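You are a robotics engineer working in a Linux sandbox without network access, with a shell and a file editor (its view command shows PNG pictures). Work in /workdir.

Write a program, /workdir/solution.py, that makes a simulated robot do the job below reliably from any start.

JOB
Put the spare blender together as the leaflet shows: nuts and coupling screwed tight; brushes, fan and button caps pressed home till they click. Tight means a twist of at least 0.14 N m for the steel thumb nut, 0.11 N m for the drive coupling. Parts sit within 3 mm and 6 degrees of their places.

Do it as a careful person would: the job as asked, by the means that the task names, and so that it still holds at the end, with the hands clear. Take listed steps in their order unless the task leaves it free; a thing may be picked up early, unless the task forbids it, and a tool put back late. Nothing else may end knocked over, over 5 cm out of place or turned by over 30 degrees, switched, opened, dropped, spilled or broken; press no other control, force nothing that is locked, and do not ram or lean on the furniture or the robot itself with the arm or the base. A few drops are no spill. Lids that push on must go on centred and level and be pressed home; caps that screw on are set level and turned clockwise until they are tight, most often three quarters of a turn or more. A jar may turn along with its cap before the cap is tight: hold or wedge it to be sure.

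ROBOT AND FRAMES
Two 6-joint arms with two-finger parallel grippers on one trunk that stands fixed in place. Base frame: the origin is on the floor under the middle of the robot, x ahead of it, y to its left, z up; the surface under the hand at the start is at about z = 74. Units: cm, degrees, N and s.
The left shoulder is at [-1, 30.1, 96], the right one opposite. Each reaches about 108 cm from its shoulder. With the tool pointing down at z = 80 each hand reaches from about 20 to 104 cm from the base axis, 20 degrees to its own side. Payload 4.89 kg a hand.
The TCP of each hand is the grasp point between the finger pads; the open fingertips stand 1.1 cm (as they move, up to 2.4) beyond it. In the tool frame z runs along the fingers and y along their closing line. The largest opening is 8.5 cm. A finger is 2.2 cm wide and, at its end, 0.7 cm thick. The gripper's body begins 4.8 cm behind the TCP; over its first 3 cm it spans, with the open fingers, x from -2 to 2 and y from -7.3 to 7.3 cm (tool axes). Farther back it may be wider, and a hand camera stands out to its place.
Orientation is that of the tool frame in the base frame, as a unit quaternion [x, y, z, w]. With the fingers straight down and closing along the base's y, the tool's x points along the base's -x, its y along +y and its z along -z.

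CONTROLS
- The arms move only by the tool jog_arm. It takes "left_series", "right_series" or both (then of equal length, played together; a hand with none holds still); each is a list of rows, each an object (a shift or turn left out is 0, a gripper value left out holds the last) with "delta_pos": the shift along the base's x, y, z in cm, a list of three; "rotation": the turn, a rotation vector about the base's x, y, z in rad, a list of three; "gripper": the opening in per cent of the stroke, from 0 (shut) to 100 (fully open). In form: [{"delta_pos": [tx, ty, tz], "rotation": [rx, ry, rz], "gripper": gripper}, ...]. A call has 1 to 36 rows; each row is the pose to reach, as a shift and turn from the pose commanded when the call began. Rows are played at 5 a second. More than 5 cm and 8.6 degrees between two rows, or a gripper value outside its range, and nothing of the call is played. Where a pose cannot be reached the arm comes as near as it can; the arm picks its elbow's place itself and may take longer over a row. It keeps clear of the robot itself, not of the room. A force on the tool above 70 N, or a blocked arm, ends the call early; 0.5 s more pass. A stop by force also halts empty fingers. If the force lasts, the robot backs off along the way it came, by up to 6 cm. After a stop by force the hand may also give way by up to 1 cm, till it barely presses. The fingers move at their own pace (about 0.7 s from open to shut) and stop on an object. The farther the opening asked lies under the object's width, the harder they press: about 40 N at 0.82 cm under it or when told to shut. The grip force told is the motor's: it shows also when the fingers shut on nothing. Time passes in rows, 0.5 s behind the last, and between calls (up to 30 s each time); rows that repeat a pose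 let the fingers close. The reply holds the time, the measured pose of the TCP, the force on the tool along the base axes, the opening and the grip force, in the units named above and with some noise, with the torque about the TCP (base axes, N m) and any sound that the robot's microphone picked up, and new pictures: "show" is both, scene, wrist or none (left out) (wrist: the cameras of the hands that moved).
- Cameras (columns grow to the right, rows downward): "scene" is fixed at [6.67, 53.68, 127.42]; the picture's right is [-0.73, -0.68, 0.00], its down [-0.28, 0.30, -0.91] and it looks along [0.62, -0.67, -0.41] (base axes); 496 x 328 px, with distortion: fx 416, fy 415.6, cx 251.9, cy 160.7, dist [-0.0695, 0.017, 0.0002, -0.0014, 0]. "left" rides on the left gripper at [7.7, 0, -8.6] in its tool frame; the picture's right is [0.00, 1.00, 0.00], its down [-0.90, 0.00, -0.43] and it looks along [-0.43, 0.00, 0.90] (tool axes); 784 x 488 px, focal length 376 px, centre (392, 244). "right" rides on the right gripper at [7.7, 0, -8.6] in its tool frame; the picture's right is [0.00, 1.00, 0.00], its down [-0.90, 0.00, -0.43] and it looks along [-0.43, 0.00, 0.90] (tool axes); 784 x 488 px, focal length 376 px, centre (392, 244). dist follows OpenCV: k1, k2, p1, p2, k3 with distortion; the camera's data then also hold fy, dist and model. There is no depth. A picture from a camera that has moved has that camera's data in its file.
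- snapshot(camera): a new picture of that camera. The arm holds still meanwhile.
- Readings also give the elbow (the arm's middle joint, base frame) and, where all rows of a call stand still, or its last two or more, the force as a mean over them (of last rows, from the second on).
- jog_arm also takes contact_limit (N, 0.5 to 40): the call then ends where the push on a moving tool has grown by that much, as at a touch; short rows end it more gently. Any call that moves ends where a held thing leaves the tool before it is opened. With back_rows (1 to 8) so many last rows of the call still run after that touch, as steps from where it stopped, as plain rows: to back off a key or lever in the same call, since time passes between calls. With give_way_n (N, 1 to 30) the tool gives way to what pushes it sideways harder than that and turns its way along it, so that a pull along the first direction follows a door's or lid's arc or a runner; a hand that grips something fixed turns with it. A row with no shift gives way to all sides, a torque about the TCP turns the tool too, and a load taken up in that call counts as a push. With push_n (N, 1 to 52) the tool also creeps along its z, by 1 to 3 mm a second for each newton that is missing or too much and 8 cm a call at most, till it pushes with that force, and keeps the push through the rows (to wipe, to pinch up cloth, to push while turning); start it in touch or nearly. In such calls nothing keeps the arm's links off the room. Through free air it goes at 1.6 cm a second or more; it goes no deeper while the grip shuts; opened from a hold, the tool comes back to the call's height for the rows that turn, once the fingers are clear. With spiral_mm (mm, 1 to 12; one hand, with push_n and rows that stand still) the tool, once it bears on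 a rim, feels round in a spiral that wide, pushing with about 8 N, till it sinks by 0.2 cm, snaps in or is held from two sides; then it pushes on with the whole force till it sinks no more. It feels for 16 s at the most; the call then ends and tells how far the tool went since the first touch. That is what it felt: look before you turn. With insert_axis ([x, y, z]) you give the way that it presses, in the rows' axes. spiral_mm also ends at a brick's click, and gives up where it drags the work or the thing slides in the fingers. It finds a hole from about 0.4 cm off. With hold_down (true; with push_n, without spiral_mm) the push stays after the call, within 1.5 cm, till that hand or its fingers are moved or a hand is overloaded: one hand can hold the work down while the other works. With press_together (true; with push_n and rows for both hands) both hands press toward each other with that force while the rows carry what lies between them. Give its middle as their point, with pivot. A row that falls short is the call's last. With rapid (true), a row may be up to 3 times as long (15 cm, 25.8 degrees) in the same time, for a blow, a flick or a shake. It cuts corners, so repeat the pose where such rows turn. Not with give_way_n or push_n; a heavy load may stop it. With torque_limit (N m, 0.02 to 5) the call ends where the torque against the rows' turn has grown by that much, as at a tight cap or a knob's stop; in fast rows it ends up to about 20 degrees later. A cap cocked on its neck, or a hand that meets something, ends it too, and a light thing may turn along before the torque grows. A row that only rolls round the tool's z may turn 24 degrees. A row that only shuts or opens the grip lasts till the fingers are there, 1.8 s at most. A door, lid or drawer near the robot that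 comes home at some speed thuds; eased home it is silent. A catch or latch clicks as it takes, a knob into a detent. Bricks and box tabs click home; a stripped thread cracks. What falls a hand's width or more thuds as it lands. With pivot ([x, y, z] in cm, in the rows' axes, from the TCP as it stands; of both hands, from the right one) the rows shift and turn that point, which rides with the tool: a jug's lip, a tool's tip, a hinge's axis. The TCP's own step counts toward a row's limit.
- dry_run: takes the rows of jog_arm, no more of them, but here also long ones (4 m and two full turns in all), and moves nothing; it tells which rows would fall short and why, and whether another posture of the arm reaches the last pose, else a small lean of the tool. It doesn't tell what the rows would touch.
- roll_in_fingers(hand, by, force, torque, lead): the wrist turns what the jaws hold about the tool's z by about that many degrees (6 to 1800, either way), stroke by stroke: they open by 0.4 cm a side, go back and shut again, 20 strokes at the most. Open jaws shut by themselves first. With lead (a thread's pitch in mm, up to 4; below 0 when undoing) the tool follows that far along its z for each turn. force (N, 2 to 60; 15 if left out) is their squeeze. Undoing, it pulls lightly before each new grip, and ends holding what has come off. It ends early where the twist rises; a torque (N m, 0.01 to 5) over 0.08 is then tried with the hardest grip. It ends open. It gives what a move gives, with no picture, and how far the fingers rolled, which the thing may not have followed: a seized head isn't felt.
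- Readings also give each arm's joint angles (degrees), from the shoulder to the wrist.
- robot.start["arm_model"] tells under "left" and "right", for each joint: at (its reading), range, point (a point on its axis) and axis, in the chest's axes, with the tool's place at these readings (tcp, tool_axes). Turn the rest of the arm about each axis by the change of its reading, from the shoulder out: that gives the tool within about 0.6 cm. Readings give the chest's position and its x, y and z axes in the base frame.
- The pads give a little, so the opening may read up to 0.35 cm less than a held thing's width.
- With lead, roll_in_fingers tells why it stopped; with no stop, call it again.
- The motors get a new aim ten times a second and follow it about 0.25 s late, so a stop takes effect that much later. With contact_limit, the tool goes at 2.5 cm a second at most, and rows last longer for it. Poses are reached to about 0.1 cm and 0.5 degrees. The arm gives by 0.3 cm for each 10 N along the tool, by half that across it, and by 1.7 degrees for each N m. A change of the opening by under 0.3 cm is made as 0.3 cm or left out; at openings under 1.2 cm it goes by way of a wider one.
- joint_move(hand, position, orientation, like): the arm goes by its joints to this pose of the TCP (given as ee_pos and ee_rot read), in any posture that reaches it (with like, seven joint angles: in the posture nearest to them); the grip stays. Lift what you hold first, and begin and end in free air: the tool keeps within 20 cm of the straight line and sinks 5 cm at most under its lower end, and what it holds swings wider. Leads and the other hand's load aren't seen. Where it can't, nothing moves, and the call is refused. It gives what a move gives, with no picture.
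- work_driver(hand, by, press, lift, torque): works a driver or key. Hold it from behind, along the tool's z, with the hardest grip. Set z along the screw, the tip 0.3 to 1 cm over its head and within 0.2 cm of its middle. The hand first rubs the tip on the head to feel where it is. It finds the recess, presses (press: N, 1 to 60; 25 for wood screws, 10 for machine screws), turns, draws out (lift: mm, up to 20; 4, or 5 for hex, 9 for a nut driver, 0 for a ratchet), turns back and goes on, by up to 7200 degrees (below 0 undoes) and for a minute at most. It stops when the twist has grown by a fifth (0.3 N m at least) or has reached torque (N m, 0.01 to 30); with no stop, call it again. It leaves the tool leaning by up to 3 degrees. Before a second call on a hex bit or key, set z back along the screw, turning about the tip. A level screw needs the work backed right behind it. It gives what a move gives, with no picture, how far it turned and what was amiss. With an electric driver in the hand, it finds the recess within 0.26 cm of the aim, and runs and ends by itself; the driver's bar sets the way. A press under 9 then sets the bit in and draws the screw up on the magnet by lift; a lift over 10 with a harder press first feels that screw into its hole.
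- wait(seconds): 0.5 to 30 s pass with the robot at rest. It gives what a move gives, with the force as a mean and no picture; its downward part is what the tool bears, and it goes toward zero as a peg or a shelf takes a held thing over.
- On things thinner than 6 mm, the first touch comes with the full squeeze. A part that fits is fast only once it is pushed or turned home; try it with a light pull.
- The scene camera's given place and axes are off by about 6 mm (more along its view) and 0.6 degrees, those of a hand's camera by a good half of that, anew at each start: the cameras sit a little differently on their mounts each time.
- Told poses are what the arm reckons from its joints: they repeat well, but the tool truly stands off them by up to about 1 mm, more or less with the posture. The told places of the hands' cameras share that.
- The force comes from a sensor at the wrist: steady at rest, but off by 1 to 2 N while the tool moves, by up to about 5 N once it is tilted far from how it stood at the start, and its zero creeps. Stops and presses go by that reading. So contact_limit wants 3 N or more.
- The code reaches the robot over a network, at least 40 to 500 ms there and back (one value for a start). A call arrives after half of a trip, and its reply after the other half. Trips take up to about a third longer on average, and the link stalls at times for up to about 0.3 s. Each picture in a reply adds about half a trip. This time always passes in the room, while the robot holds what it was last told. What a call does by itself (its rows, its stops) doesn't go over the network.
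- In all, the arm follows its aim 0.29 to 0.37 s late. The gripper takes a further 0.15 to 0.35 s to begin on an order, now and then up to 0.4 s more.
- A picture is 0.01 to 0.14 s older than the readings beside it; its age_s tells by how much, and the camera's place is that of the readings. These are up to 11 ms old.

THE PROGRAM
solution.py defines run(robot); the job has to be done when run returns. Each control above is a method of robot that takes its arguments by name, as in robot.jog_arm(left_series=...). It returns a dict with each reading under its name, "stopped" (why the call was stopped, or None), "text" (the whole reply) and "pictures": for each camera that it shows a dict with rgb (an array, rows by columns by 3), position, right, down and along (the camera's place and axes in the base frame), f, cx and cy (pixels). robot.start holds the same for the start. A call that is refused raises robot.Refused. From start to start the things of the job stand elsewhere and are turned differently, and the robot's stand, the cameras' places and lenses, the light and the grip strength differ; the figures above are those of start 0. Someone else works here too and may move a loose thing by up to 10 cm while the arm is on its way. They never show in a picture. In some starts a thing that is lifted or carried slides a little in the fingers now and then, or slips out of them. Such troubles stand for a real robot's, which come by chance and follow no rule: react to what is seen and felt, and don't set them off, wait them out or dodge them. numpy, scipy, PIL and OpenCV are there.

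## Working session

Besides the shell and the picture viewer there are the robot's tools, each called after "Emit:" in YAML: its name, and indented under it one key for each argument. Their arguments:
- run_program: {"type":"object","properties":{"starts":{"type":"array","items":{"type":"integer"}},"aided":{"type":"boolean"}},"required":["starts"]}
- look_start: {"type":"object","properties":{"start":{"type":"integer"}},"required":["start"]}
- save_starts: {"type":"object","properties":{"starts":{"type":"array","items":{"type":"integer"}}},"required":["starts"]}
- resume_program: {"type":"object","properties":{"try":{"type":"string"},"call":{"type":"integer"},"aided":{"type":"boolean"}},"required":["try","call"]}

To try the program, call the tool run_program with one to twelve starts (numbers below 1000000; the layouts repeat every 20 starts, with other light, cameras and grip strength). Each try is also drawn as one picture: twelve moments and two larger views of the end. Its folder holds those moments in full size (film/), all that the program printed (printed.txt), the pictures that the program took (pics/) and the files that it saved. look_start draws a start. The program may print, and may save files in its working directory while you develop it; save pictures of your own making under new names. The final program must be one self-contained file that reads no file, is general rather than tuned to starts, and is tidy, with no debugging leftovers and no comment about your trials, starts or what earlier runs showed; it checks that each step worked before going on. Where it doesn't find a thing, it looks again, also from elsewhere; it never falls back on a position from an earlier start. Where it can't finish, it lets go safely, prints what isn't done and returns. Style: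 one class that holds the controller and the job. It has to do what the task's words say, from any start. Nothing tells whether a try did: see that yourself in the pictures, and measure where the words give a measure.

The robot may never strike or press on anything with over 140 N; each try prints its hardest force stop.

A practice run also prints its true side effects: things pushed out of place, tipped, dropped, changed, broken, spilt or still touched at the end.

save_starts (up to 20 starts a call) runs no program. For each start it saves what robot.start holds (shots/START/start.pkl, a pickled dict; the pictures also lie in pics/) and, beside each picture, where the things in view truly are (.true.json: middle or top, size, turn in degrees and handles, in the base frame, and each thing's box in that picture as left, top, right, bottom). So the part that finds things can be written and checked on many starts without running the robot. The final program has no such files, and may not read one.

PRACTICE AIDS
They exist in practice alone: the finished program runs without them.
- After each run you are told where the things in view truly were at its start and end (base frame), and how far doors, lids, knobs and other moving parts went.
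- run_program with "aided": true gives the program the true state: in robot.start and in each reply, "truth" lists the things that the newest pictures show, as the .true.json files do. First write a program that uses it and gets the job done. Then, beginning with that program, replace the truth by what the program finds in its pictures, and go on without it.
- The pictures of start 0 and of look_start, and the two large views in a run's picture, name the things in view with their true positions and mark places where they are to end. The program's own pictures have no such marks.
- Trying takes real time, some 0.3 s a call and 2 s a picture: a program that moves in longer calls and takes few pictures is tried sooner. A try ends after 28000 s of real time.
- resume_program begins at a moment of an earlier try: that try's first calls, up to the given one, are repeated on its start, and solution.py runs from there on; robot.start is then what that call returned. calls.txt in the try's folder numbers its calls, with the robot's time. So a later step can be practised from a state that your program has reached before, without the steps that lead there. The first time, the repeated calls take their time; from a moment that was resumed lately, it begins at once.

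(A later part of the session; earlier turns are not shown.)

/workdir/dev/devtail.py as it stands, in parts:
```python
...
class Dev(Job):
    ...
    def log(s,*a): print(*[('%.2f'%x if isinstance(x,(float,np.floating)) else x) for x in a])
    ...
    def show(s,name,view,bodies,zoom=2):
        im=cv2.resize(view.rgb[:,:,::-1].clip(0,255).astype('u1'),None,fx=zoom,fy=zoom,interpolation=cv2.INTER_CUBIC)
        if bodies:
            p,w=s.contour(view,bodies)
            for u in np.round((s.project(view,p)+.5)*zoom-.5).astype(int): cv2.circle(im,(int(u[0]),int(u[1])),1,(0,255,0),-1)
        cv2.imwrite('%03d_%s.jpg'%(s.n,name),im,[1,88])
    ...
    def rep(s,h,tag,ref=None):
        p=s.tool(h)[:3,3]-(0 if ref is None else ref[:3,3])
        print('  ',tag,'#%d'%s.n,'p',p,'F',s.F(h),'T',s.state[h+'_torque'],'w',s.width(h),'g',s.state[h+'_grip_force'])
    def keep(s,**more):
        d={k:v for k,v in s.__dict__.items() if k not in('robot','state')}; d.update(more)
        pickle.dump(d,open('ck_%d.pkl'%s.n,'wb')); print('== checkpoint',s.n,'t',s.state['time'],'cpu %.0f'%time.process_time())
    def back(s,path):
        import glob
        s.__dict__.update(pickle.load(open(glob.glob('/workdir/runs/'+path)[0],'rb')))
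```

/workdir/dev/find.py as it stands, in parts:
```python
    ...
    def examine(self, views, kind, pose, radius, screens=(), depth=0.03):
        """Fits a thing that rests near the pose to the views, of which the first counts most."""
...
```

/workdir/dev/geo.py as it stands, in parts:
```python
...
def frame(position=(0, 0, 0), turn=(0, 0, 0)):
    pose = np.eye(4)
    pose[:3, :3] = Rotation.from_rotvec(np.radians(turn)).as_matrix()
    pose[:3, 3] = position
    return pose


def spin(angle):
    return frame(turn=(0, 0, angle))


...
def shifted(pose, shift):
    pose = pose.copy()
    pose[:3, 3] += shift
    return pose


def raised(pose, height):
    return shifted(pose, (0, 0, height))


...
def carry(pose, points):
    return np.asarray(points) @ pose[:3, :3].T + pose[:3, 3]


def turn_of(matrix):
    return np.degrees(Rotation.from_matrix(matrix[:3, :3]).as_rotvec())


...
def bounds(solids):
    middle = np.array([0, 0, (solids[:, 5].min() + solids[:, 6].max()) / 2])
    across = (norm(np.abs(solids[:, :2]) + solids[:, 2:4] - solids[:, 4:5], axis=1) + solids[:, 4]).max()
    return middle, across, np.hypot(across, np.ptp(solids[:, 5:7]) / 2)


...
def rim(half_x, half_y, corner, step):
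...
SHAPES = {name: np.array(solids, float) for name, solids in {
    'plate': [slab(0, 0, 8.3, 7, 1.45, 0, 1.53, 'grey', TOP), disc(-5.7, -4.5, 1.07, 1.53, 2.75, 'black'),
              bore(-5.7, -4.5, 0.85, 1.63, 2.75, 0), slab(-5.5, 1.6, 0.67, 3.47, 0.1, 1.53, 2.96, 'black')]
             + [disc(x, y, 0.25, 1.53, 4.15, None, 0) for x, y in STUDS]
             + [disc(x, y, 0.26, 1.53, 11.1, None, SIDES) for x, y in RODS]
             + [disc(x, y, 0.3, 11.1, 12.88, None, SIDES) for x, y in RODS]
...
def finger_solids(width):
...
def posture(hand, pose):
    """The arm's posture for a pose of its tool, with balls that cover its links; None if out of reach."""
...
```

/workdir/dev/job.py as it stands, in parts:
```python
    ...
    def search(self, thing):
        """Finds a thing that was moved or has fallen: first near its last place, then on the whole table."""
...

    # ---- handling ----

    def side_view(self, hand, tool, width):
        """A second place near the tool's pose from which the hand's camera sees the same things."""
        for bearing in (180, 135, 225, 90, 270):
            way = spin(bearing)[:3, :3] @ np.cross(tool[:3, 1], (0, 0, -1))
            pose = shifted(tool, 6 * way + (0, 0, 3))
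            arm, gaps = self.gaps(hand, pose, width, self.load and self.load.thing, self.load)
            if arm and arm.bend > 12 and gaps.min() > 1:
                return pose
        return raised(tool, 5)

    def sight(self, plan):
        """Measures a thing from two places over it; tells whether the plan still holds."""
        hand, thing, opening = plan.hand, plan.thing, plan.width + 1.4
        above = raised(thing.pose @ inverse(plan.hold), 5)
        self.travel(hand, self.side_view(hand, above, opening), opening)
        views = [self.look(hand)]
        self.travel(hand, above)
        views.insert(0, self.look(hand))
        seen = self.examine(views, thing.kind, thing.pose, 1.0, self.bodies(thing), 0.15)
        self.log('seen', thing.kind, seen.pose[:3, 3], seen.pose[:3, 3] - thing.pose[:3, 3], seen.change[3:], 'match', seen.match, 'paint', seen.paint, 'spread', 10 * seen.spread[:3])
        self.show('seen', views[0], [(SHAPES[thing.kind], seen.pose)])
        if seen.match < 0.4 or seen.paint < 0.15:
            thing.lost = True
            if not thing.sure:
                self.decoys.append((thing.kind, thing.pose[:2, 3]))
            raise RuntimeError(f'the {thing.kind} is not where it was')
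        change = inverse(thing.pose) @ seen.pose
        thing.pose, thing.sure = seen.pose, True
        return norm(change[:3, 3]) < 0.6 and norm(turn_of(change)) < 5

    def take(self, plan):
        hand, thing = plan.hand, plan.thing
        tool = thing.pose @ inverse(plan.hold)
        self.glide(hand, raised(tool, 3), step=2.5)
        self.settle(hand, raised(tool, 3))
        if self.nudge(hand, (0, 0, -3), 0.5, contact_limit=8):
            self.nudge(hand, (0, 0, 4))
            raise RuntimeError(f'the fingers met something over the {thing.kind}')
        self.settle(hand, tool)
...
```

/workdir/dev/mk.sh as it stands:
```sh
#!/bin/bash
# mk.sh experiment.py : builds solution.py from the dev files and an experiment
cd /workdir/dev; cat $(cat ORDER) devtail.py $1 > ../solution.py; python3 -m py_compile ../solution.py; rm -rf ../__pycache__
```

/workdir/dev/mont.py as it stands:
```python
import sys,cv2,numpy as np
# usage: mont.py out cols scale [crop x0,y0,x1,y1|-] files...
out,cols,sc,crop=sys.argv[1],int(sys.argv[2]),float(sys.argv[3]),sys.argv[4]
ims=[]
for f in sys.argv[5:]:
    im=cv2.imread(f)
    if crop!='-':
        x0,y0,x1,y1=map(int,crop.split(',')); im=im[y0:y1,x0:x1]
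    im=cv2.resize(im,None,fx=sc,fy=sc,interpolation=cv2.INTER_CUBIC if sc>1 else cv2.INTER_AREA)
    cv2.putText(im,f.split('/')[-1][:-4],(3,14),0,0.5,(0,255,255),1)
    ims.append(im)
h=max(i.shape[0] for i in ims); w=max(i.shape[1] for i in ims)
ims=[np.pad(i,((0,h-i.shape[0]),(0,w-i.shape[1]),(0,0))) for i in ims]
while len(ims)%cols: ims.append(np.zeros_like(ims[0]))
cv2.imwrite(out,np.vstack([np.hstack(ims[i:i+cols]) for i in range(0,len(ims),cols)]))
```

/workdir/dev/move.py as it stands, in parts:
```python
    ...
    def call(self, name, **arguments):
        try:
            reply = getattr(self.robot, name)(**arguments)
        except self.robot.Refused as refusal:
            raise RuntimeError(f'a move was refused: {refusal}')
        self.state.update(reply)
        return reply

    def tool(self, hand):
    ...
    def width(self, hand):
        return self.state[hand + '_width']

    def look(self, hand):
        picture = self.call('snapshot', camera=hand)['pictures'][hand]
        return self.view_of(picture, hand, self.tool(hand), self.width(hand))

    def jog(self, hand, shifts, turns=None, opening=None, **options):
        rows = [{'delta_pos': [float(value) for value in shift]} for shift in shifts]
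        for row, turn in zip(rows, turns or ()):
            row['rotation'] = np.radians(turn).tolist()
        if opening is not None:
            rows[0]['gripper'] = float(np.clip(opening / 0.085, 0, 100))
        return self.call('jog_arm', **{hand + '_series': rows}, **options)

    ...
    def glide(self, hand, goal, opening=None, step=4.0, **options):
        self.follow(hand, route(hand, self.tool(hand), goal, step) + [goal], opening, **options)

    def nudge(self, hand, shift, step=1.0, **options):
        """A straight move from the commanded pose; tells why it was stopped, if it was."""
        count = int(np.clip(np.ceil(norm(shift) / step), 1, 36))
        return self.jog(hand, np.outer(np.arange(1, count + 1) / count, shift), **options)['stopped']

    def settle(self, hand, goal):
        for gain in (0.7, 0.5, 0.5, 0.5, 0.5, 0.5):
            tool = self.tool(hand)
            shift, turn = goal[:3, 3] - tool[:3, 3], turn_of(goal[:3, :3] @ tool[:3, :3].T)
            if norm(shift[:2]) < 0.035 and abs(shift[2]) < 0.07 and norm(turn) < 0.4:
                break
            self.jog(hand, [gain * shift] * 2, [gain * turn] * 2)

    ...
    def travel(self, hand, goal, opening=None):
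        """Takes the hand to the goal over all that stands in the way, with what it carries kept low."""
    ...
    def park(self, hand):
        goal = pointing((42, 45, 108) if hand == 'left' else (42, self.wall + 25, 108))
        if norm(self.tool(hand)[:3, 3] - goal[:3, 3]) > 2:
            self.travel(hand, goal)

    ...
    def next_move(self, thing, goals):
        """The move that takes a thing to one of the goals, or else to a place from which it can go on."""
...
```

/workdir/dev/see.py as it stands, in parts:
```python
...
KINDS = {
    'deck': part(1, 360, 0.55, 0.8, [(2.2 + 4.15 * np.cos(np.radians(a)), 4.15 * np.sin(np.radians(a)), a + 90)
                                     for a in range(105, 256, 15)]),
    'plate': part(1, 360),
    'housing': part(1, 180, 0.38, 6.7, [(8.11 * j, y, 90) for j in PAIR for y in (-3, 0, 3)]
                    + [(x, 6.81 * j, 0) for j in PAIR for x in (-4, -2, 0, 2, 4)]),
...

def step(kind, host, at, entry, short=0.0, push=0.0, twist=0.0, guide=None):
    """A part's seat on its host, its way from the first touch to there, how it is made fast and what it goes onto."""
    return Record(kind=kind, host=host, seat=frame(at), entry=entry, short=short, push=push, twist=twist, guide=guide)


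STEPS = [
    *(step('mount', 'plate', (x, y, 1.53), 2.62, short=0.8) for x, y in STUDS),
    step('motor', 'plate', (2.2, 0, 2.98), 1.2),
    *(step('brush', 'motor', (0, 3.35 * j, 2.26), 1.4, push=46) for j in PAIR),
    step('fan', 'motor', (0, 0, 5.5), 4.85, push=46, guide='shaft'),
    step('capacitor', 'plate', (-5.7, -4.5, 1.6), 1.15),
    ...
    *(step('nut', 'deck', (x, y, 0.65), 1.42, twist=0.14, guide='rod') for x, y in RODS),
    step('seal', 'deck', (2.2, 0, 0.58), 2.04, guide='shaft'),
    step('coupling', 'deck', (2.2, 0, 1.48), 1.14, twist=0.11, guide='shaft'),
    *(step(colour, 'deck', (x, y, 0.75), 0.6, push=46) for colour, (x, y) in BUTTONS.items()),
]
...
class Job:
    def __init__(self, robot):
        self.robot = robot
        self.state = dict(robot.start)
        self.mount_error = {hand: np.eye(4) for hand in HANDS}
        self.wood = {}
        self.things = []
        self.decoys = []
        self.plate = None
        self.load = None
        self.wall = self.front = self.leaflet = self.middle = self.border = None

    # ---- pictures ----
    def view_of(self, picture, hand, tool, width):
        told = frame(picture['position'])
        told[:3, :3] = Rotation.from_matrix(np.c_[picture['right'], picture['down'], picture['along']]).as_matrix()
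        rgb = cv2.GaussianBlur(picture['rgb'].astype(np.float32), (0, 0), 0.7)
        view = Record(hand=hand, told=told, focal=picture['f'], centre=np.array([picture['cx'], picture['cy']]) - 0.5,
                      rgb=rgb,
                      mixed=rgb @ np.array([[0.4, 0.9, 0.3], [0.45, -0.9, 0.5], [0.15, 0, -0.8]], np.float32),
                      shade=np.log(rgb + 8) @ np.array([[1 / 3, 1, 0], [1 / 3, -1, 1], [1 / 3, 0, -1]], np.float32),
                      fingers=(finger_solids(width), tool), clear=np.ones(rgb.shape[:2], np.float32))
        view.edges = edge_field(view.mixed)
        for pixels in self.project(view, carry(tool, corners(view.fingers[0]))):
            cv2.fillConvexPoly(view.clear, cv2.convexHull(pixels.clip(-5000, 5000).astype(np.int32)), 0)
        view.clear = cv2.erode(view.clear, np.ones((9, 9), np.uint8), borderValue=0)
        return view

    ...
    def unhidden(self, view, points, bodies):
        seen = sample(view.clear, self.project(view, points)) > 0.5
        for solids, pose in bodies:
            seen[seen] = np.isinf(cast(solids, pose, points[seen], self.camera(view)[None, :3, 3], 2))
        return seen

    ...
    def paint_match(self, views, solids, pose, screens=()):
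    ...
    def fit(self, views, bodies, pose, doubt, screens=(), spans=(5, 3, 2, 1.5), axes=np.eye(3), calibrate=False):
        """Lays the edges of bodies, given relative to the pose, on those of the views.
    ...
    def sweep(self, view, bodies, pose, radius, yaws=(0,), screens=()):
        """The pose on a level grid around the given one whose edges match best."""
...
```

View /workdir/view/m.jpg

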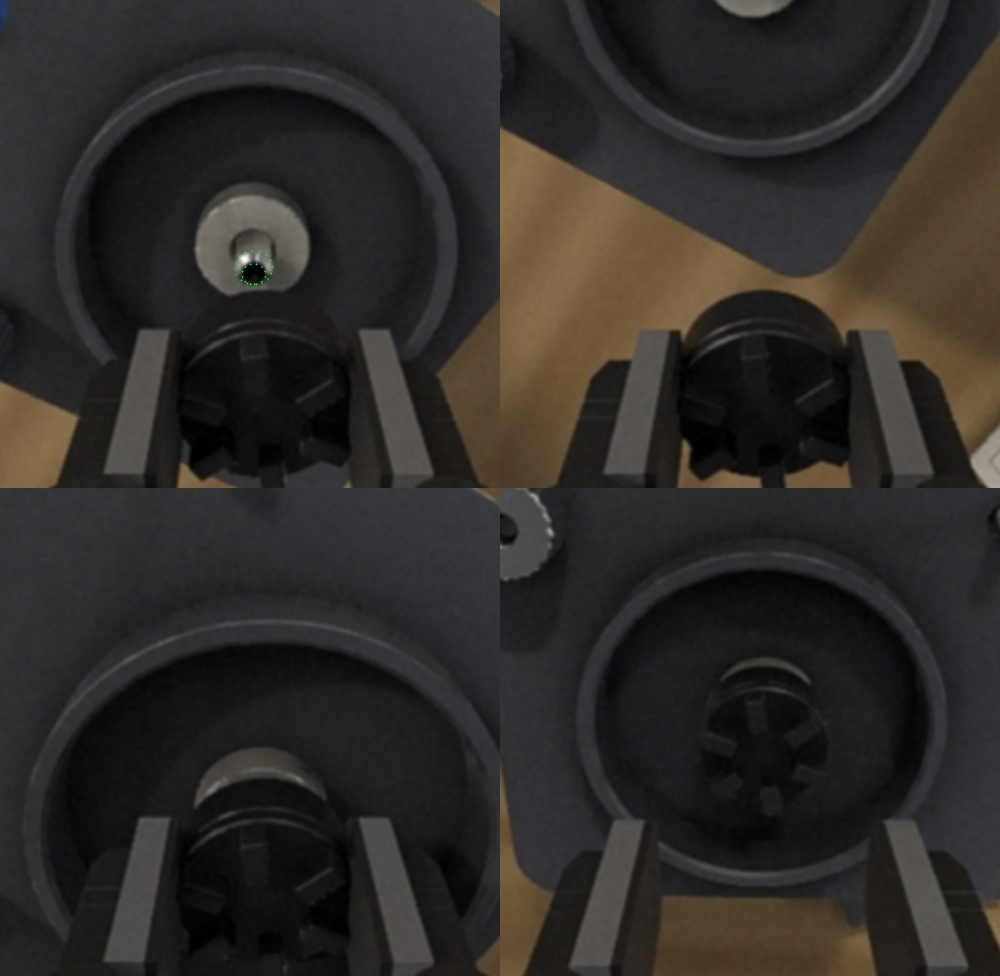

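```bash
cd /workdir/runs/011_start22; awk '/step 9 board/,/step 10/' printed.txt | cut -c1-220; ls | grep -E "^(3[6-9]|40)"; python3 ../../dev/mont.py /workdir/view/m.jpg 2 0.62 400,150,1170,800 $(ls | grep -E "^(3[6-9]|40).*jpg" | tail -6)
```

```text
#### step 9 board
plan board right 3.82 direct [ 53.45 -15.65  75.62] tool z [ 0.06  0.01 -1.  ] x [-0. -1.  0.]
seen board [74.19 -9.66 74.14] [ 0.06  0.12 -0.07] [ 0.13  0.24 -1.16] match 0.66 paint 0.48 spread [0.16 0.24 0.7 ]
   at #380 p [-0.02 -0.02 -0.01] F [ 0.4 -0.1  0.2] T [0.0, 0.05, 0.04] w 1.56 g 0.1
   grip #381 p [-0.02 -0.02 -0.02] F [ 0.7  0.2 -0.1] T [-0.02, 0.07, 0.04] w 0.21 g 34.6
   lifted #382 p [-0.04 -0.03  2.52] F [ 0.6  0.  -0.5] T [0.0, 0.09, -0.01] w 0.21 g 34.6
held board [ 0.07 -0.   -0.19] [-0.42  0.05 -0.94] match [0.89 0.89 0.89] 97
held board [-0.05  0.02  0.33] [-0.03 -1.02 -0.25] match [0.88 0.88 0.88] 83
group [ 0.    0.01 -0.02] [-0.02 -0.13 -0.23] match 0.71 872
host plate [ 0.01  0.    0.04 -0.08  0.2   0.09] match 0.83 332 spread [0.07 0.07 0.16]
== checkpoint 385 t 646.6 cpu 46
   above #386 p [-0.01  0.01  1.85] F [ 0.4 -0.1  0. ] T [0.0, 0.06, 0.03] w 0.21 g 34.3
   #387 jog_arm stopped in row 8 (right hand): touch
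   down #387 p [-0.05  0.03  0.87] F [ 0.   0.3 -0.5] T [0.04, 0.06, 0.01] w 0.21 g 34.8
   #388 jog_arm stopped in row 4 (right hand): touch
   down #388 p [-0.02  0.08  0.84] F [-0.5  0.4  0.6] T [0.02, 0.08, 0.09] w 0.21 g 35.1
   push 8 #389 p [-0.02  0.08  0.8 ] F [-2.3  2.4  7.6] T [-0.08, 0.24, 0.22] w 0.21 g 34.7
   relaxed #390 p [-0.03  0.07  0.8 ] F [-0.9  2.9  3. ] T [-0.04, 0.17, 0.21] w 0.21 g 34.7
   open #391 p [ 53.44 -15.53  82.58] F [0.5 0.  0.1] T [-0.01, 0.08, 0.01] w 1.41 g 0.0
placed [ 0.05  0.25  0.51  0.05 -0.94  2.27] 0.67 200
== checkpoint 396 t 662.5 cpu 46
#### step 10 housing
371_placed.jpg
371_placed2.jpg
375_seen.jpg
383_held.jpg
385_held.jpg
385_host.jpg
396_placed.jpg
396_placed2.jpg
400_seen.jpg
405_held.jpg
407_held.jpg
407_host.jpg
```

View /workdir/view/m.jpg

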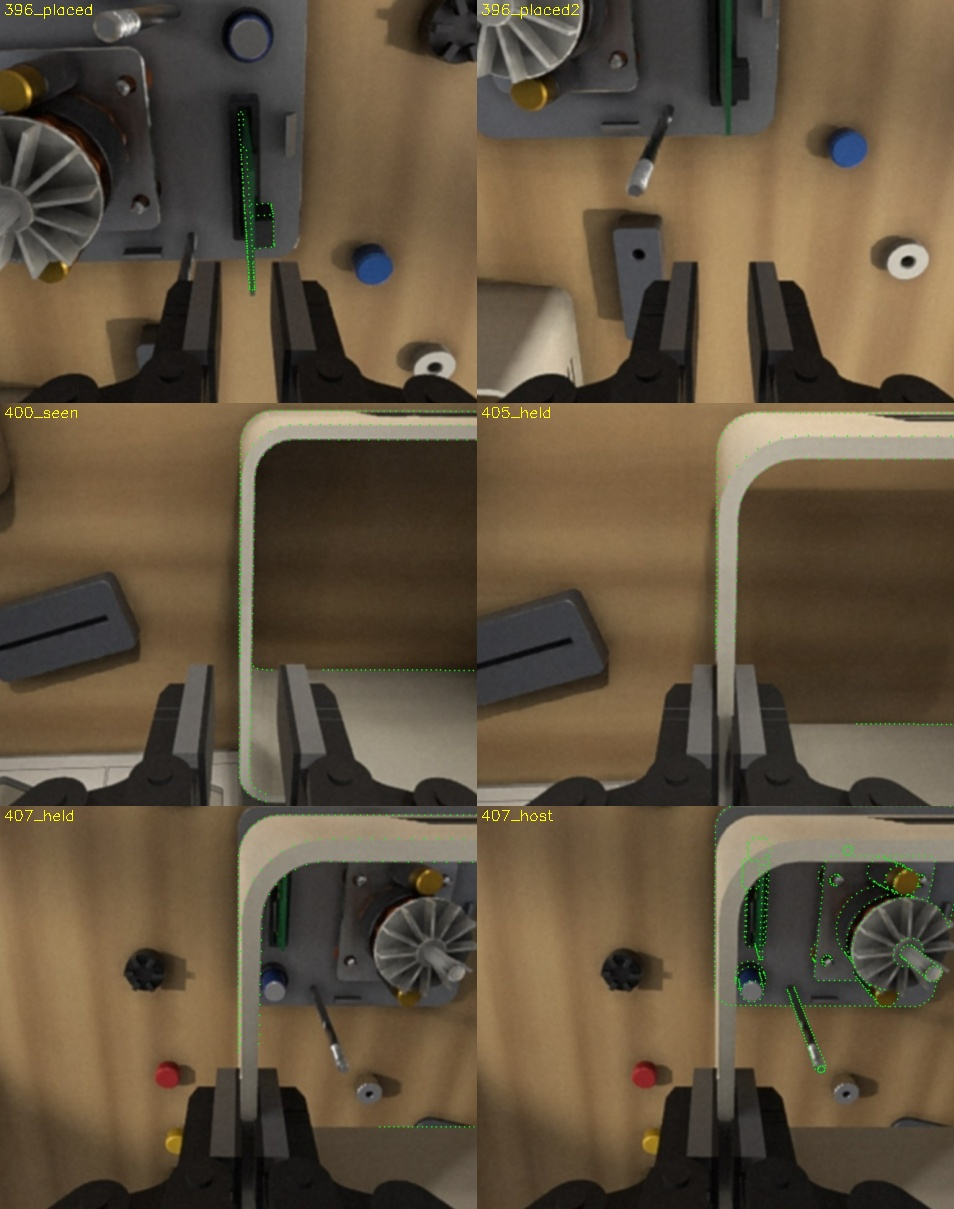

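```bash
cd /workdir/dev; cp job.py job_old.py; python3 - <<'E'
s=open('job.py').read()
a=s.index("    # ---- handling ----")
s=s[:a]+'''    # ---- handling ----

    def side_view(self, hand, tool, width, point):
        """A second, higher pose of the tool from which the hand's camera sees a point from another side."""
        poses = [frame(point, (0, 0, yaw)) @ shifted(tool, -point) for yaw in (70, -70, 45, -45)]
        poses += [shifted(tool, spin(bearing)[:3, :3] @ np.cross(tool[:3, 1], (0, 0, -6))) for bearing in (135, 225, 90, 270)]
        roll = posture(hand, tool).roll if posture(hand, tool) else 0
        for pose, lift in ((pose, lift) for lift in (3, 6) for pose in poses):
            arm, gaps = self.gaps(hand, raised(pose, lift), width, self.load and self.load.thing, self.load)
            if arm and arm.bend > 12 and abs(arm.roll) < 168 and abs(arm.roll - roll) < 100 and gaps.min() > 1.3:
                return raised(pose, lift)
        return raised(tool, 5)

    def sight(self, plan):
        """Measures a thing from two places over it; tells whether the plan still holds."""
        hand, thing, opening = plan.hand, plan.thing, plan.width + 1.4
        above, views = raised(thing.pose @ inverse(plan.hold), 5), []
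        for pose in (self.side_view(hand, above, opening, thing.pose[:3, 3]), above):
            self.travel(hand, pose, opening)
            views.insert(0, self.look(hand))
            seen = self.examine(views, thing.kind, thing.pose, 1.0, self.bodies(thing), 0.15)
            self.log('seen', thing.kind, seen.pose[:3, 3], seen.pose[:3, 3] - thing.pose[:3, 3], seen.change[3:], 'match', seen.match, 'paint', seen.paint, 'spread', 10 * seen.spread[:3])
            self.show('seen', views[0], [(SHAPES[thing.kind], seen.pose)])
            if (seen.match < 0.4 or seen.paint < 0.15) and (len(views) > 1 or seen.count > 20 and seen.match < 0.25):
                thing.lost = True
                if not thing.sure:
                    self.decoys.append((thing.kind, thing.pose[:2, 3]))
                raise RuntimeError(f'the {thing.kind} is not where it was')
        change = inverse(thing.pose) @ seen.pose
        thing.pose, thing.sure = seen.pose, True
        return norm(change[:3, 3]) < 0.6 and norm(turn_of(change)) < 5

    def take(self, plan):
        hand, thing = plan.hand, plan.thing
        tool = thing.pose @ inverse(plan.hold)
        self.glide(hand, raised(tool, 3), step=2.5)
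        self.settle(hand, raised(tool, 3))
        if self.nudge(hand, (0, 0, -3), 0.5, contact_limit=8):
            self.nudge(hand, (0, 0, 4))
            thing.lost = True
            raise RuntimeError(f'the fingers met something over the {thing.kind}')
        self.settle(hand, tool)
        hold = inverse(self.tool(hand)) @ thing.pose
        hold[1, 3] = plan.hold[1, 3]
        self.grip(hand, max(plan.width - KINDS[thing.kind].squeeze, 0))
        self.rep(hand, 'grip', tool)
        self.load = Record(hand=hand, thing=thing, hold=hold, width=plan.width, source=thing.pose)
        self.check_grip()
        view = self.look(hand)
        self.load.hold = self.measure_hold(view, False)
        self.load.looks = self.measure_hold(view, True)
        self.nudge(hand, (0, 0, 2.5), 0.5)
        self.check_grip()

    def gripping(self):
        hand = self.load.hand
        return self.state[hand + '_grip_force'] > 4 and abs(self.width(hand) - self.load.width) < 0.5

    def check_grip(self):
        if not self.gripping():
            self.rep(self.load.hand, 'LOST')
            raise RuntimeError(f'the {self.load.thing.kind} is not in the fingers')

    def measure_hold(self, view, sliding):
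        """How the thing sits in the fingers, where it still rests or where it may have slid down."""
        tool, solids = self.tool(self.load.hand), SHAPES[self.load.thing.kind]
        grip = tool @ frame((0, 0, 1.8))
        body = [(solids, inverse(grip) @ tool @ self.load.hold)]
        if bounds(solids)[2] < 3:
            doubt = (0.005, 0.01, 0.5, 0.1, 0.1, 0.1) if sliding else (0.06, 0.05, 0.01, 0.1, 0.1, 0.1)
        else:
            doubt = (0.3, 0.05, 0.5, 1, 4, 2) if sliding else (0.06, 0.1, 0.02, 1, 0.3, 2)
        axes = np.c_[np.cross(tool[:3, 1], (0, 0, 1)), tool[:3, 1], (0, 0, 1)]
        fits = [self.fit([view], body, raised(grip, -slide), doubt, spans=(5, 4, 3, 2, 1.5), axes=axes)
                for slide in ((0, 0.25, 0.5, 0.75) if sliding else (0,))]
        found = max(fits, key=lambda seen: seen.match + 0.2 * (seen.pose[2, 3] - grip[2, 3]))
        change = inverse(grip) @ found.pose
        self.log('held', sliding, self.load.thing.kind, change[:3, 3], turn_of(change), 'match', np.array([f.match for f in fits]), found.count)
        self.show('held%d' % sliding, view, [(solids, found.pose @ body[0][1])])
        return inverse(tool) @ found.pose @ body[0][1]

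    def check_hold(self, view):
        """Takes into account how the thing has slid in the fingers since it was gripped."""
        self.check_grip()
        looks = self.measure_hold(view, True)
        slide = looks @ inverse(self.load.looks)
        if norm(carry(slide, (0, 0, 1.8)) - (0, 0, 1.8)) > 0.15 or norm(turn_of(slide)) > 0.7:
            self.log('SLID', carry(slide, (0, 0, 1.8)) - (0, 0, 1.8), turn_of(slide))
            self.load.hold, self.load.looks = slide @ self.load.hold, looks

    def assembly(self):
        return [thing for thing in self.things if thing.seat]

    def locate(self, views, host):
        """Finds the host in the views, with all that is put together on the plate if it belongs there."""
        group = self.assembly() if host.seat else [host]
        screens = [(SHAPES[thing.kind], thing.pose) for thing in self.things
                   if not thing.lost and not any(thing is other for other in group + [self.load and self.load.thing])]
        bodies = [(SHAPES[thing.kind], inverse(host.pose) @ thing.pose) for thing in group]
        found = self.fit(views, bodies, self.sweep(views[0], bodies, host.pose, 0.6, screens=screens), (0.5, 0.5, 0.15, 0.1, 0.1, 3), screens)
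        self.log('group', found.pose[:3, 3] - host.pose[:3, 3], turn_of(found.pose), 'match', found.match, found.count)
        for thing, (_, offset) in zip(group, bodies):
            thing.pose = found.pose @ offset
        screens += [(SHAPES[thing.kind], thing.pose) for thing in group if thing is not host]
        found = self.fit(views, [(SHAPES[host.kind], np.eye(4))], host.pose, (0.15, 0.15, 0.05, 0.3, 0.3, 3), screens, (7, 5, 4, 3, 2, 1.5))
        self.log('host', host.kind, found.change, 'match', found.match, found.count, 'spread', 10 * found.spread[:3])
        host.pose = found.pose
        self.show('host', views[0], [(SHAPES[thing.kind], thing.pose) for thing in group])

    def aim(self, plan, host, entry, guide=None):
        """Carries the thing over its place and measures where that is."""
        hand, offset = plan.hand, inverse(host.pose) @ plan.goal
        above, views = raised(plan.goal @ inverse(self.load.hold), entry + 3), []
        for pose in ([self.side_view(hand, above, plan.width, plan.goal[:3, 3])] if guide else []) + [above]:
            self.travel(hand, pose)
            self.check_grip()
            views.insert(0, self.look(hand))
        self.check_hold(views[0])
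        self.locate(views, host)
        goal = host.pose @ offset
        if guide:
            body, tip = [(SHAPES[guide], np.eye(4))], raised(goal, entry)
            found = self.fit(views, body, self.sweep(views[0], body, tip, 0.3), (0.3, 0.3, 0.1, 0.1, 0.1, 0.1))
            self.log('tip', found.pose[:3, 3] - tip[:3, 3], 'match', found.match, found.count)
            self.show('tip', views[0], [(SHAPES[guide], found.pose)])
            if found.match > 0.35:
                goal[:2, 3] = found.pose[:2, 3]
        return goal

    def release(self):
        load = self.load
        load.thing.pose = self.tool(load.hand) @ load.hold
        self.load = None
        self.grip(load.hand, max(load.width + 0.7, 1.4))
        self.nudge(load.hand, (0, 0, 3))

    def height(self, goal):
        """How far the held thing is above the goal."""
        self.check_grip()
        return (self.tool(self.load.hand) @ self.load.hold)[2, 3] - goal[2, 3]

    def sink(self, goal, beyond):
        """Goes down to a little beyond the goal, again after each touch that gives."""
        before, left = np.inf, self.height(goal)
        while before - left > 0.1 and left > 0.1:
            stopped = self.nudge(self.load.hand, (0, 0, -left - beyond), max(0.2, left / 24), contact_limit=8)
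            self.rep(self.load.hand, 'down', goal @ inverse(self.load.hold))
            before, left = left, self.height(goal)
            if not stopped:
                break

    def lower(self, goal, entry, beyond, feel=True):
        """Sinks the held thing onto its guide, and feels for that if the thing stays on its rim."""
        hand = self.load.hand
        above = raised(goal @ inverse(self.load.hold), entry + 0.5)
        self.glide(hand, above, step=1.5)
        self.settle(hand, above)
        self.sink(goal, beyond)
        if feel and self.height(goal) > max(entry - 0.3, 0.3):
            self.jog(hand, np.zeros((3, 3)), push_n=8, spiral_mm=4, insert_axis=[0, 0, -1])
            self.rep(hand, 'spiral', goal @ inverse(self.load.hold))

    def press(self, step, goal):
        """Pushes harder and harder till the held part clicks or, if it has no catch, is down; tells whether it did."""
        hand = self.load.hand
        for force in (8, 16, 26, 36, 46, 52):
            self.jog(hand, np.zeros((4, 3)), push_n=force)
            self.rep(hand, 'push %d' % force, goal @ inverse(self.load.hold))
            home = self.clicked if step.click else self.height(goal) < 0.22
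            if home or force >= step.push:
                break
        self.nudge(hand, (0, 0, 0.03 * force))
        return home

    def screw(self, step):
        """Rolls a part that sits on its thread till the twist comes at once; tells whether it did."""
        hand, rolled = self.load.hand, 0
        self.jog(hand, np.zeros((4, 3)), push_n=8)
        start, load, self.load = self.tool(hand), self.load, None
        load.thing.pose = start @ load.hold
        for _ in range(8):
            reply = self.call('roll_in_fingers', hand=hand, by=1080, force=15, torque=1.35 * step.twist, lead=1.0)
            self.rep(hand, 'roll', start)
            rolled += reply['fingers rolled']
            if reply['stopped'] and (reply['fingers rolled'] < 45 or 'torque' not in reply['stopped']):
                break
            self.settle(hand, raised(start, -min(rolled / 3600, 0.5)))
        self.grip(hand, load.width + 0.7)
        self.nudge(hand, (0, 0, 3))
        return 'torque' in (reply['stopped'] or '')

    def find(self, kind):
        return next(thing for thing in self.things if thing.kind == kind)

    def set_down(self, plan):
        hand, thing = plan.hand, plan.thing
        if thing.kind == 'brush':
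            goal = self.aim(plan, self.find('block'), 0.6)
            self.lower(goal, 0.6, 0, False)
            self.release()
            thing.pose = raised(goal, -0.85)
        else:
            self.travel(hand, raised(plan.goal @ inverse(self.load.hold), 1.2))
            self.sink(plan.goal, 0.3)
            self.release()
            thing.pose = plan.goal

    def fetch(self, step):
        """Takes a part for the step in the right hand, by way of a resting place if need be."""
        for _ in range(8):
            seat = raised(self.find(step.host).pose @ step.seat, step.short)
            goals = [seat @ spin(yaw) for yaw in range(0, 360, KINDS[step.kind].period or 12)]
            things = [thing for thing in self.things if thing.kind == step.kind and not thing.seat]
            for thing in things:
                if thing.lost:
                    self.search(thing)
            plan = min(filter(None, (self.next_move(thing, goals) for thing in things)), key=lambda plan: plan.strain, default=None)
            if not plan:
                raise RuntimeError(f'no hand can get at the {step.kind}')
            self.log('plan', step.kind, plan.hand, plan.strain, 'direct' if plan.goals is goals else 'relay', plan.goal[:3, 3],
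                     'tool z', (plan.thing.pose @ inverse(plan.hold))[:3, 2], 'x', (plan.goal @ inverse(plan.hold))[:3, 0])
            self.park('right' if plan.hand == 'left' else 'left')
            if self.sight(plan):
                self.take(plan)
                if plan.goals is goals:
                    return plan
                self.set_down(plan)
        raise RuntimeError(f'the {step.kind} does not stay where it is put')

    def confirm(self, thing, seat):
        """Looks from two sides whether a part that was let go sits in its place."""
        above = raised(self.tool('right'), 2)
        self.glide('right', above)
        views = [self.look('right')]
        self.travel('right', self.side_view('right', above, self.width('right'), seat[:3, 3]))
        views.append(self.look('right'))
        body, turn = [(SHAPES[thing.kind], np.eye(4))], 2 if KINDS[thing.kind].period else 0.01
        fits = [self.fit(views, body, raised(seat, lift), (0.15, 0.15, 0.4, 1, 1, turn), self.bodies(thing), (6, 4, 3, 2, 1.5))
                for lift in (0, 0.4, 0.8)]
        seen = max(fits, key=lambda seen: seen.match)
        self.log('placed', thing.kind, seen.pose[:3, 3] - seat[:3, 3], seen.change[3:], 'match', np.array([f.match for f in fits]), seen.count,
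                 'paint', self.paint_match(views, SHAPES[thing.kind], seen.pose, self.bodies(thing)))
        self.show('placed', views[0], [(SHAPES[thing.kind], seen.pose)])
        self.show('placed2', views[1], [(SHAPES[thing.kind], seen.pose)])
        thing.pose, thing.seat = seat, True

    def insert(self, step, plan):
        host, entry = self.find(step.host), step.entry - step.short
        for _ in range(2):
            self.clicked = False
            goal = self.aim(plan, host, entry, step.guide)
            self.keep(goal=goal)
            self.lower(goal, entry, 0 if step.short else 0.3)
            if step.twist or step.short:
                home = self.height(goal) < entry - 0.25
            else:
                home = self.press(step, goal)
            if home:
                break
            self.log('NOT HOME')
            self.nudge('right', (0, 0, entry + 1 - self.height(goal)), 0.5)
            plan.goal = goal
        else:
            raise RuntimeError(f'the {step.kind} does not go home')
        if not step.twist:
            self.release()
        elif not self.screw(step):
            plan.thing.lost = True
            raise RuntimeError(f'the {step.kind} does not get tight')
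        self.confirm(plan.thing, raised(goal, -step.short))

    def recover(self):
        """Empties the hand after a mishap."""
        if self.load:
            load = self.load
            load.thing.pose = self.tool(load.hand) @ load.hold
            if not self.gripping():
                load.thing.lost, self.load = True, None
                self.nudge(load.hand, (0, 0, 4))
            else:
                raise ValueError('still held')

    def complete(self, step):
        for attempt in range(6):
            try:
                return self.insert(step, self.fetch(step))
            except RuntimeError as trouble:
                self.log('!!!!', trouble)
                self.recover()
        raise RuntimeError(f'the {step.kind} is not in its place')
'''
open('job.py','w').write(s)

s=open('move.py').read()
s=s.replace("""        self.state.update(reply)
        return reply""","""        self.state.update(reply)
        self.clicked |= 'snap' in reply['text'] or 'click' in reply['text']
        return reply""")
s=s.replace("""        return self.view_of(picture, hand, self.tool(hand), self.width(hand))""","""        view = self.view_of(picture, hand, self.tool(hand), self.width(hand))
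        if self.load and self.load.hand == hand:
            view.held = [(SHAPES[self.load.thing.kind], self.tool(hand) @ self.load.hold)]
        return view""")
open('move.py','w').write(s)

s=open('see.py').read()
s=s.replace("fingers=(finger_solids(width), tool), clear","fingers=(finger_solids(width), tool), held=[], clear")
s=s.replace("""        for solids, pose in bodies:
            seen[seen]""","""        for solids, pose in [*bodies, *view.held]:
            seen[seen]""")
s=s.replace("        self.load = None\n","        self.load = None\n        self.clicked = False\n")
s=s.replace("push=0.0, twist=0.0, guide=None):","push=16, click=False, twist=0.0, guide=None):").replace("push=push, twist=twist,","push=push, click=click, twist=twist,")
s=s.replace("1.4, push=46)","1.4, push=52, click=True)").replace("4.85, push=46,","4.85, push=52, click=True,").replace("0.6, push=46)","0.6, push=52, click=True)").replace("2.04, guide='shaft')","2.04, push=46, guide='shaft')")
open('see.py','w').write(s)

s=open('job.py').read()
s=s.replace("""        tool, solids = self.tool(self.load.hand), SHAPES[self.load.thing.kind]
        grip =""","""        tool, solids = self.tool(self.load.hand), SHAPES[self.load.thing.kind]
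        view = Record(**{**vars(view), 'held': []})
        grip =""")
open('job.py','w').write(s)
E
cat > xlib.py <<'E'
def upto(j,n):
    while j.k<n:
        print('#### step',j.k,STEPS[j.k].kind)
        j.complete(STEPS[j.k]); j.k+=1; j.keep()
E
cat xlib.py > x4.py; cat >> x4.py <<'E'
def run(robot):
    j=Dev(robot); j.back('011_*/ck_371.pkl')
    upto(j,20)
    print(list(j.state))
E
./mk.sh x4.py; ls ../runs/011_start22/ck_*
```

```text
../runs/011_start22/ck_100.pkl
../runs/011_start22/ck_123.pkl
../runs/011_start22/ck_134.pkl
../runs/011_start22/ck_151.pkl
../runs/011_start22/ck_163.pkl
../runs/011_start22/ck_177.pkl
../runs/011_start22/ck_188.pkl
../runs/011_start22/ck_232.pkl
../runs/011_start22/ck_246.pkl
../runs/011_start22/ck_284.pkl
../runs/011_start22/ck_298.pkl
../runs/011_start22/ck_310.pkl
../runs/011_start22/ck_324.pkl
../runs/011_start22/ck_359.pkl
../runs/011_start22/ck_371.pkl
../runs/011_start22/ck_385.pkl
../runs/011_start22/ck_396.pkl
../runs/011_start22/ck_407.pkl
../runs/011_start22/ck_418.pkl
../runs/011_start22/ck_42.pkl
../runs/011_start22/ck_445.pkl
../runs/011_start22/ck_460.pkl
../runs/011_start22/ck_59.pkl
../runs/011_start22/ck_69.pkl
../runs/011_start22/ck_87.pkl
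```

Emit:
resume_program:
  try: "011_start22"
  call: 371

```text
start 22: the program crashed; ended at 712 s after 35 calls; force stops 0; side effects: bl card is still touched; picture: runs/017_start22/film.png
truly, at the start (base frame, cm): rubber mount middle [51.6, 9.9, 74.7], turned -118.0 degrees; rubber mount middle [50.0, -3.9, 74.7], turned 8.0 degrees; rubber mount middle [55.6, 12.0, 74.7], turned 82.0 degrees; rubber mount middle [77.1, -3.1, 74.7], turned -4.0 degrees; blender motor middle [53.8, -32.2, 79.1], turned 91.0 degrees; circuit board middle [73.4, -9.8, 77.0], turned -78.0 degrees; capacitor middle [67.2, -6.2, 75.6], turned 162.0 degrees; blender housing middle [71.2, 8.6, 78.6], turned 178.0 degrees; blender deck middle [73.3, -44.3, 75.1], turned 75.0 degrees; shaft seal middle [41.8, -1.5, 74.4], turned 65.0 degrees; carbon brush middle [50.8, 1.6, 74.7], turned 69.0 degrees; carbon brush middle [51.1, 15.6, 74.7], turned -107.0 degrees; cooling fan middle [76.0, -23.8, 74.7], turned -8.0 degrees; steel thumb nut middle [61.6, -31.9, 75.0], turned -147.0 degrees; steel thumb nut middle [44.7, -42.5, 75.0], turned -94.0 degrees; drive coupling middle [43.7, -21.5, 75.0], turned -64.0 degrees
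truly, at the end (base frame, cm): rubber mount middle [63.8, -19.9, 76.3], turned -130.0 degrees; rubber mount middle [58.4, -19.9, 76.3], turned -19.0 degrees; rubber mount middle [58.4, -14.5, 76.3], turned 20.0 degrees; rubber mount middle [63.9, -14.5, 76.3], turned -88.0 degrees; blender motor middle [61.1, -17.2, 82.1], turned 90.0 degrees; circuit board middle [52.9, -15.3, 80.4], turned -92.0 degrees; capacitor middle [53.2, -21.7, 77.2], turned -143.0 degrees; blender housing middle [71.2, 8.6, 78.6], turned 178.0 degrees; blender deck middle [73.3, -44.3, 75.1], turned 75.0 degrees; shaft seal middle [41.8, -1.5, 74.4], turned 65.0 degrees; carbon brush middle [61.1, -20.5, 80.7], turned 177.0 degrees; carbon brush middle [61.1, -13.8, 80.8], turned 59.0 degrees; cooling fan middle [61.1, -17.2, 83.3], turned 66.0 degrees; steel thumb nut middle [61.6, -31.9, 75.0], turned -147.0 degrees; steel thumb nut middle [44.7, -42.5, 75.0], turned -94.0 degrees; drive coupling middle [43.7, -21.5, 75.0], turned -64.0 degrees
-0.03, 0.03] w 0.21 g 35.0
   #387 jog_arm the right tool went since the first touch: [0.14, 0.49, -0.54] | stopped in row 3 (right hand): it sank and bears again, or is held from two sides; the commanded pose is now the measured one
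   spiral #387 p [0.16 0.53 0.91] F [ 0.4 -0.1  0.5] T [0.09, 0.05, 0.0] w 0.21 g 34.0
   push 8 #388 p [0.19 0.53 0.9 ] F [-0.9 -1.2  7.5] T [0.09, 0.14, -0.03] w 0.21 g 34.2
   push 16 #389 p [0.2  0.52 0.88] F [-2.3 -2.3 14.9] T [0.1, 0.2, -0.04] w 0.21 g 34.0
NOT HOME
held True board [ 0.17 -0.03 -0.09] [-0.07  1.99  0.42] match [0.87 0.87 0.85 0.85] 73
SLID [-0.26  0.    0.12] [ 0.44 -2.28  0.05]
group [ 0.02 -0.02  0.01] [-0.06  0.2  -0.02] match 0.73 832
host plate [-0.02  0.   -0.02 -0.03  0.07  0.11] match 0.83 289 spread [0.08 0.07 0.16]
== checkpoint 393 t 676.8 cpu 2
   #400 jog_arm stopped in row 7 (right hand): touch
   down #400 p [ 0.03 -0.    1.19] F [ 0.4 -0.3  0.3] T [0.03, 0.0, 0.03] w 0.21 g 34.3
   #401 jog_arm stopped in row 4 (right hand): touch
   down #401 p [0.03 0.01 1.18] F [ 0.3 -0.5  0.9] T [-0.06, -0.02, 0.03] w 0.21 g 34.3
   #402 jog_arm the right tool went since the first touch: [-0.08, 0.98, -0.37]
   spiral #402 p [-0.04  1.05  0.81] F [0.4 0.2 9.3] T [-0.01, 0.1, 0.54] w 0.25 g 34.7
   push 8 #403 p [-0.04  1.06  0.81] F [0.  3.1 8.6] T [-0.1, 0.11, 0.53] w 0.25 g 34.6
   push 16 #404 p [-0.03  1.07  0.8 ] F [-1.6  2.3 16. ] T [-0.14, 0.14, 0.53] w 0.25 g 34.4
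NOT HOME
!!!! the board does not go home
Traceback (most recent call last):
  File "solution.py", line 1284, in complete
    return self.insert(step, self.fetch(step))
           ~~~~~~~~~~~^^^^^^^^^^^^^^^^^^^^^^^^
  File "solution.py", line 1262, in insert
    raise RuntimeError(f'the {step.kind} does not go home')
RuntimeError: the board does not go home

During handling of the above exception, another exception occurred:

Traceback (most recent call last):
  File "solution.py", line 1324, in run
    upto(j,20)
    ~~~~^^^^^^
  File "solution.py", line 1321, in upto
    j.complete(STEPS[j.k]); j.k+=1; j.keep()
    ~~~~~~~~~~^^^^^^^^^^^^
  File "solution.py", line 1287, in complete
    self.recover()
    ~~~~~~~~~~~~^^
  File "solution.py", line 1279, in recover
    raise ValueError('still held')
ValueError: still held
```

```bash
cd /workdir/runs/017_start22; head -22 printed.txt | cut -c1-220; ls *.jpg pics/*.png; python3 ../../dev/mont.py /workdir/view/m.jpg 2 0.75 400,100,1170,800 $(ls *.jpg | head -2) $(ls *host.jpg)
```

```text
#### step 9 board
plan board right 3.93 direct [ 53.45 -15.65  75.59] tool z [ 0.06  0.01 -1.  ] x [-0. -1.  0.]
seen board [74.11 -9.77 74.23] [-0.01  0.02  0.03] [ 0.03 -0.4  -0.18] match 0.82 paint 0.77 spread [0.47 0.11 0.75]
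seen board [74.19 -9.78 74.35] [0.06 0.01 0.15] [-0.53  0.5  -1.06] match 0.72 paint 0.71 spread [0.15 0.13 0.3 ]
   grip #379 p [ 0.01 -0.02 -0.  ] F [ 0.7 -0.3 -0.3] T [0.03, 0.09, 0.03] w 0.21 g 34.3
held False board [ 0.02 -0.04  0.  ] [-0.08 -0.03  0.05] match [0.61] 94
held True board [ 0.37 -0.04 -0.25] [-0.5   4.27  0.4 ] match [0.51 0.49 0.45 0.44] 103
held True board [ 0.24 -0.02 -0.52] [-0.28 -1.35 -0.14] match [0.9  0.9  0.88 0.74] 89
SLID [-0.15  0.02 -0.31] [ 0.22 -5.62 -0.52]
group [ 0.   -0.   -0.04] [ 0.01 -0.15 -0.24] match 0.70 868
host plate [ 0.01  0.    0.03 -0.09  0.2   0.07] match 0.81 344 spread [0.07 0.07 0.16]
== checkpoint 383 t 647.6 cpu 2
   #385 jog_arm stopped in row 6 (right hand): touch
   down #385 p [-0.    0.05  1.46] F [-0.1  0.2  0. ] T [0.0, -0.05, 0.03] w 0.21 g 34.3
   #386 jog_arm stopped in row 4 (right hand): touch
   down #386 p [-0.    0.08  1.44] F [0.  0.6 0.6] T [-0.01, -0.03, 0.03] w 0.21 g 35.0
   #387 jog_arm the right tool went since the first touch: [0.14, 0.49, -0.54] | stopped in row 3 (right hand): it sank and bears again, or is held from two sides; the commanded pose is now the measured one
   spiral #387 p [0.16 0.53 0.91] F [ 0.4 -0.1  0.5] T [0.09, 0.05, 0.0] w 0.21 g 34.0
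   push 8 #388 p [0.19 0.53 0.9 ] F [-0.9 -1.2  7.5] T [0.09, 0.14, -0.03] w 0.21 g 34.2
   push 16 #389 p [0.2  0.52 0.88] F [-2.3 -2.3 14.9] T [0.1, 0.2, -0.04] w 0.21 g 34.0
NOT HOME
held True board [ 0.17 -0.03 -0.09] [-0.07  1.99  0.42] match [0.87 0.87 0.85 0.85] 73
373_seen.jpg
375_seen.jpg
380_held0.jpg
380_held1.jpg
383_held1.jpg
383_host.jpg
393_held1.jpg
393_host.jpg
pics/417_right.png
pics/419_right.png
pics/421_right.png
pics/426_right.png
pics/430_right.png
pics/440_right.png
```

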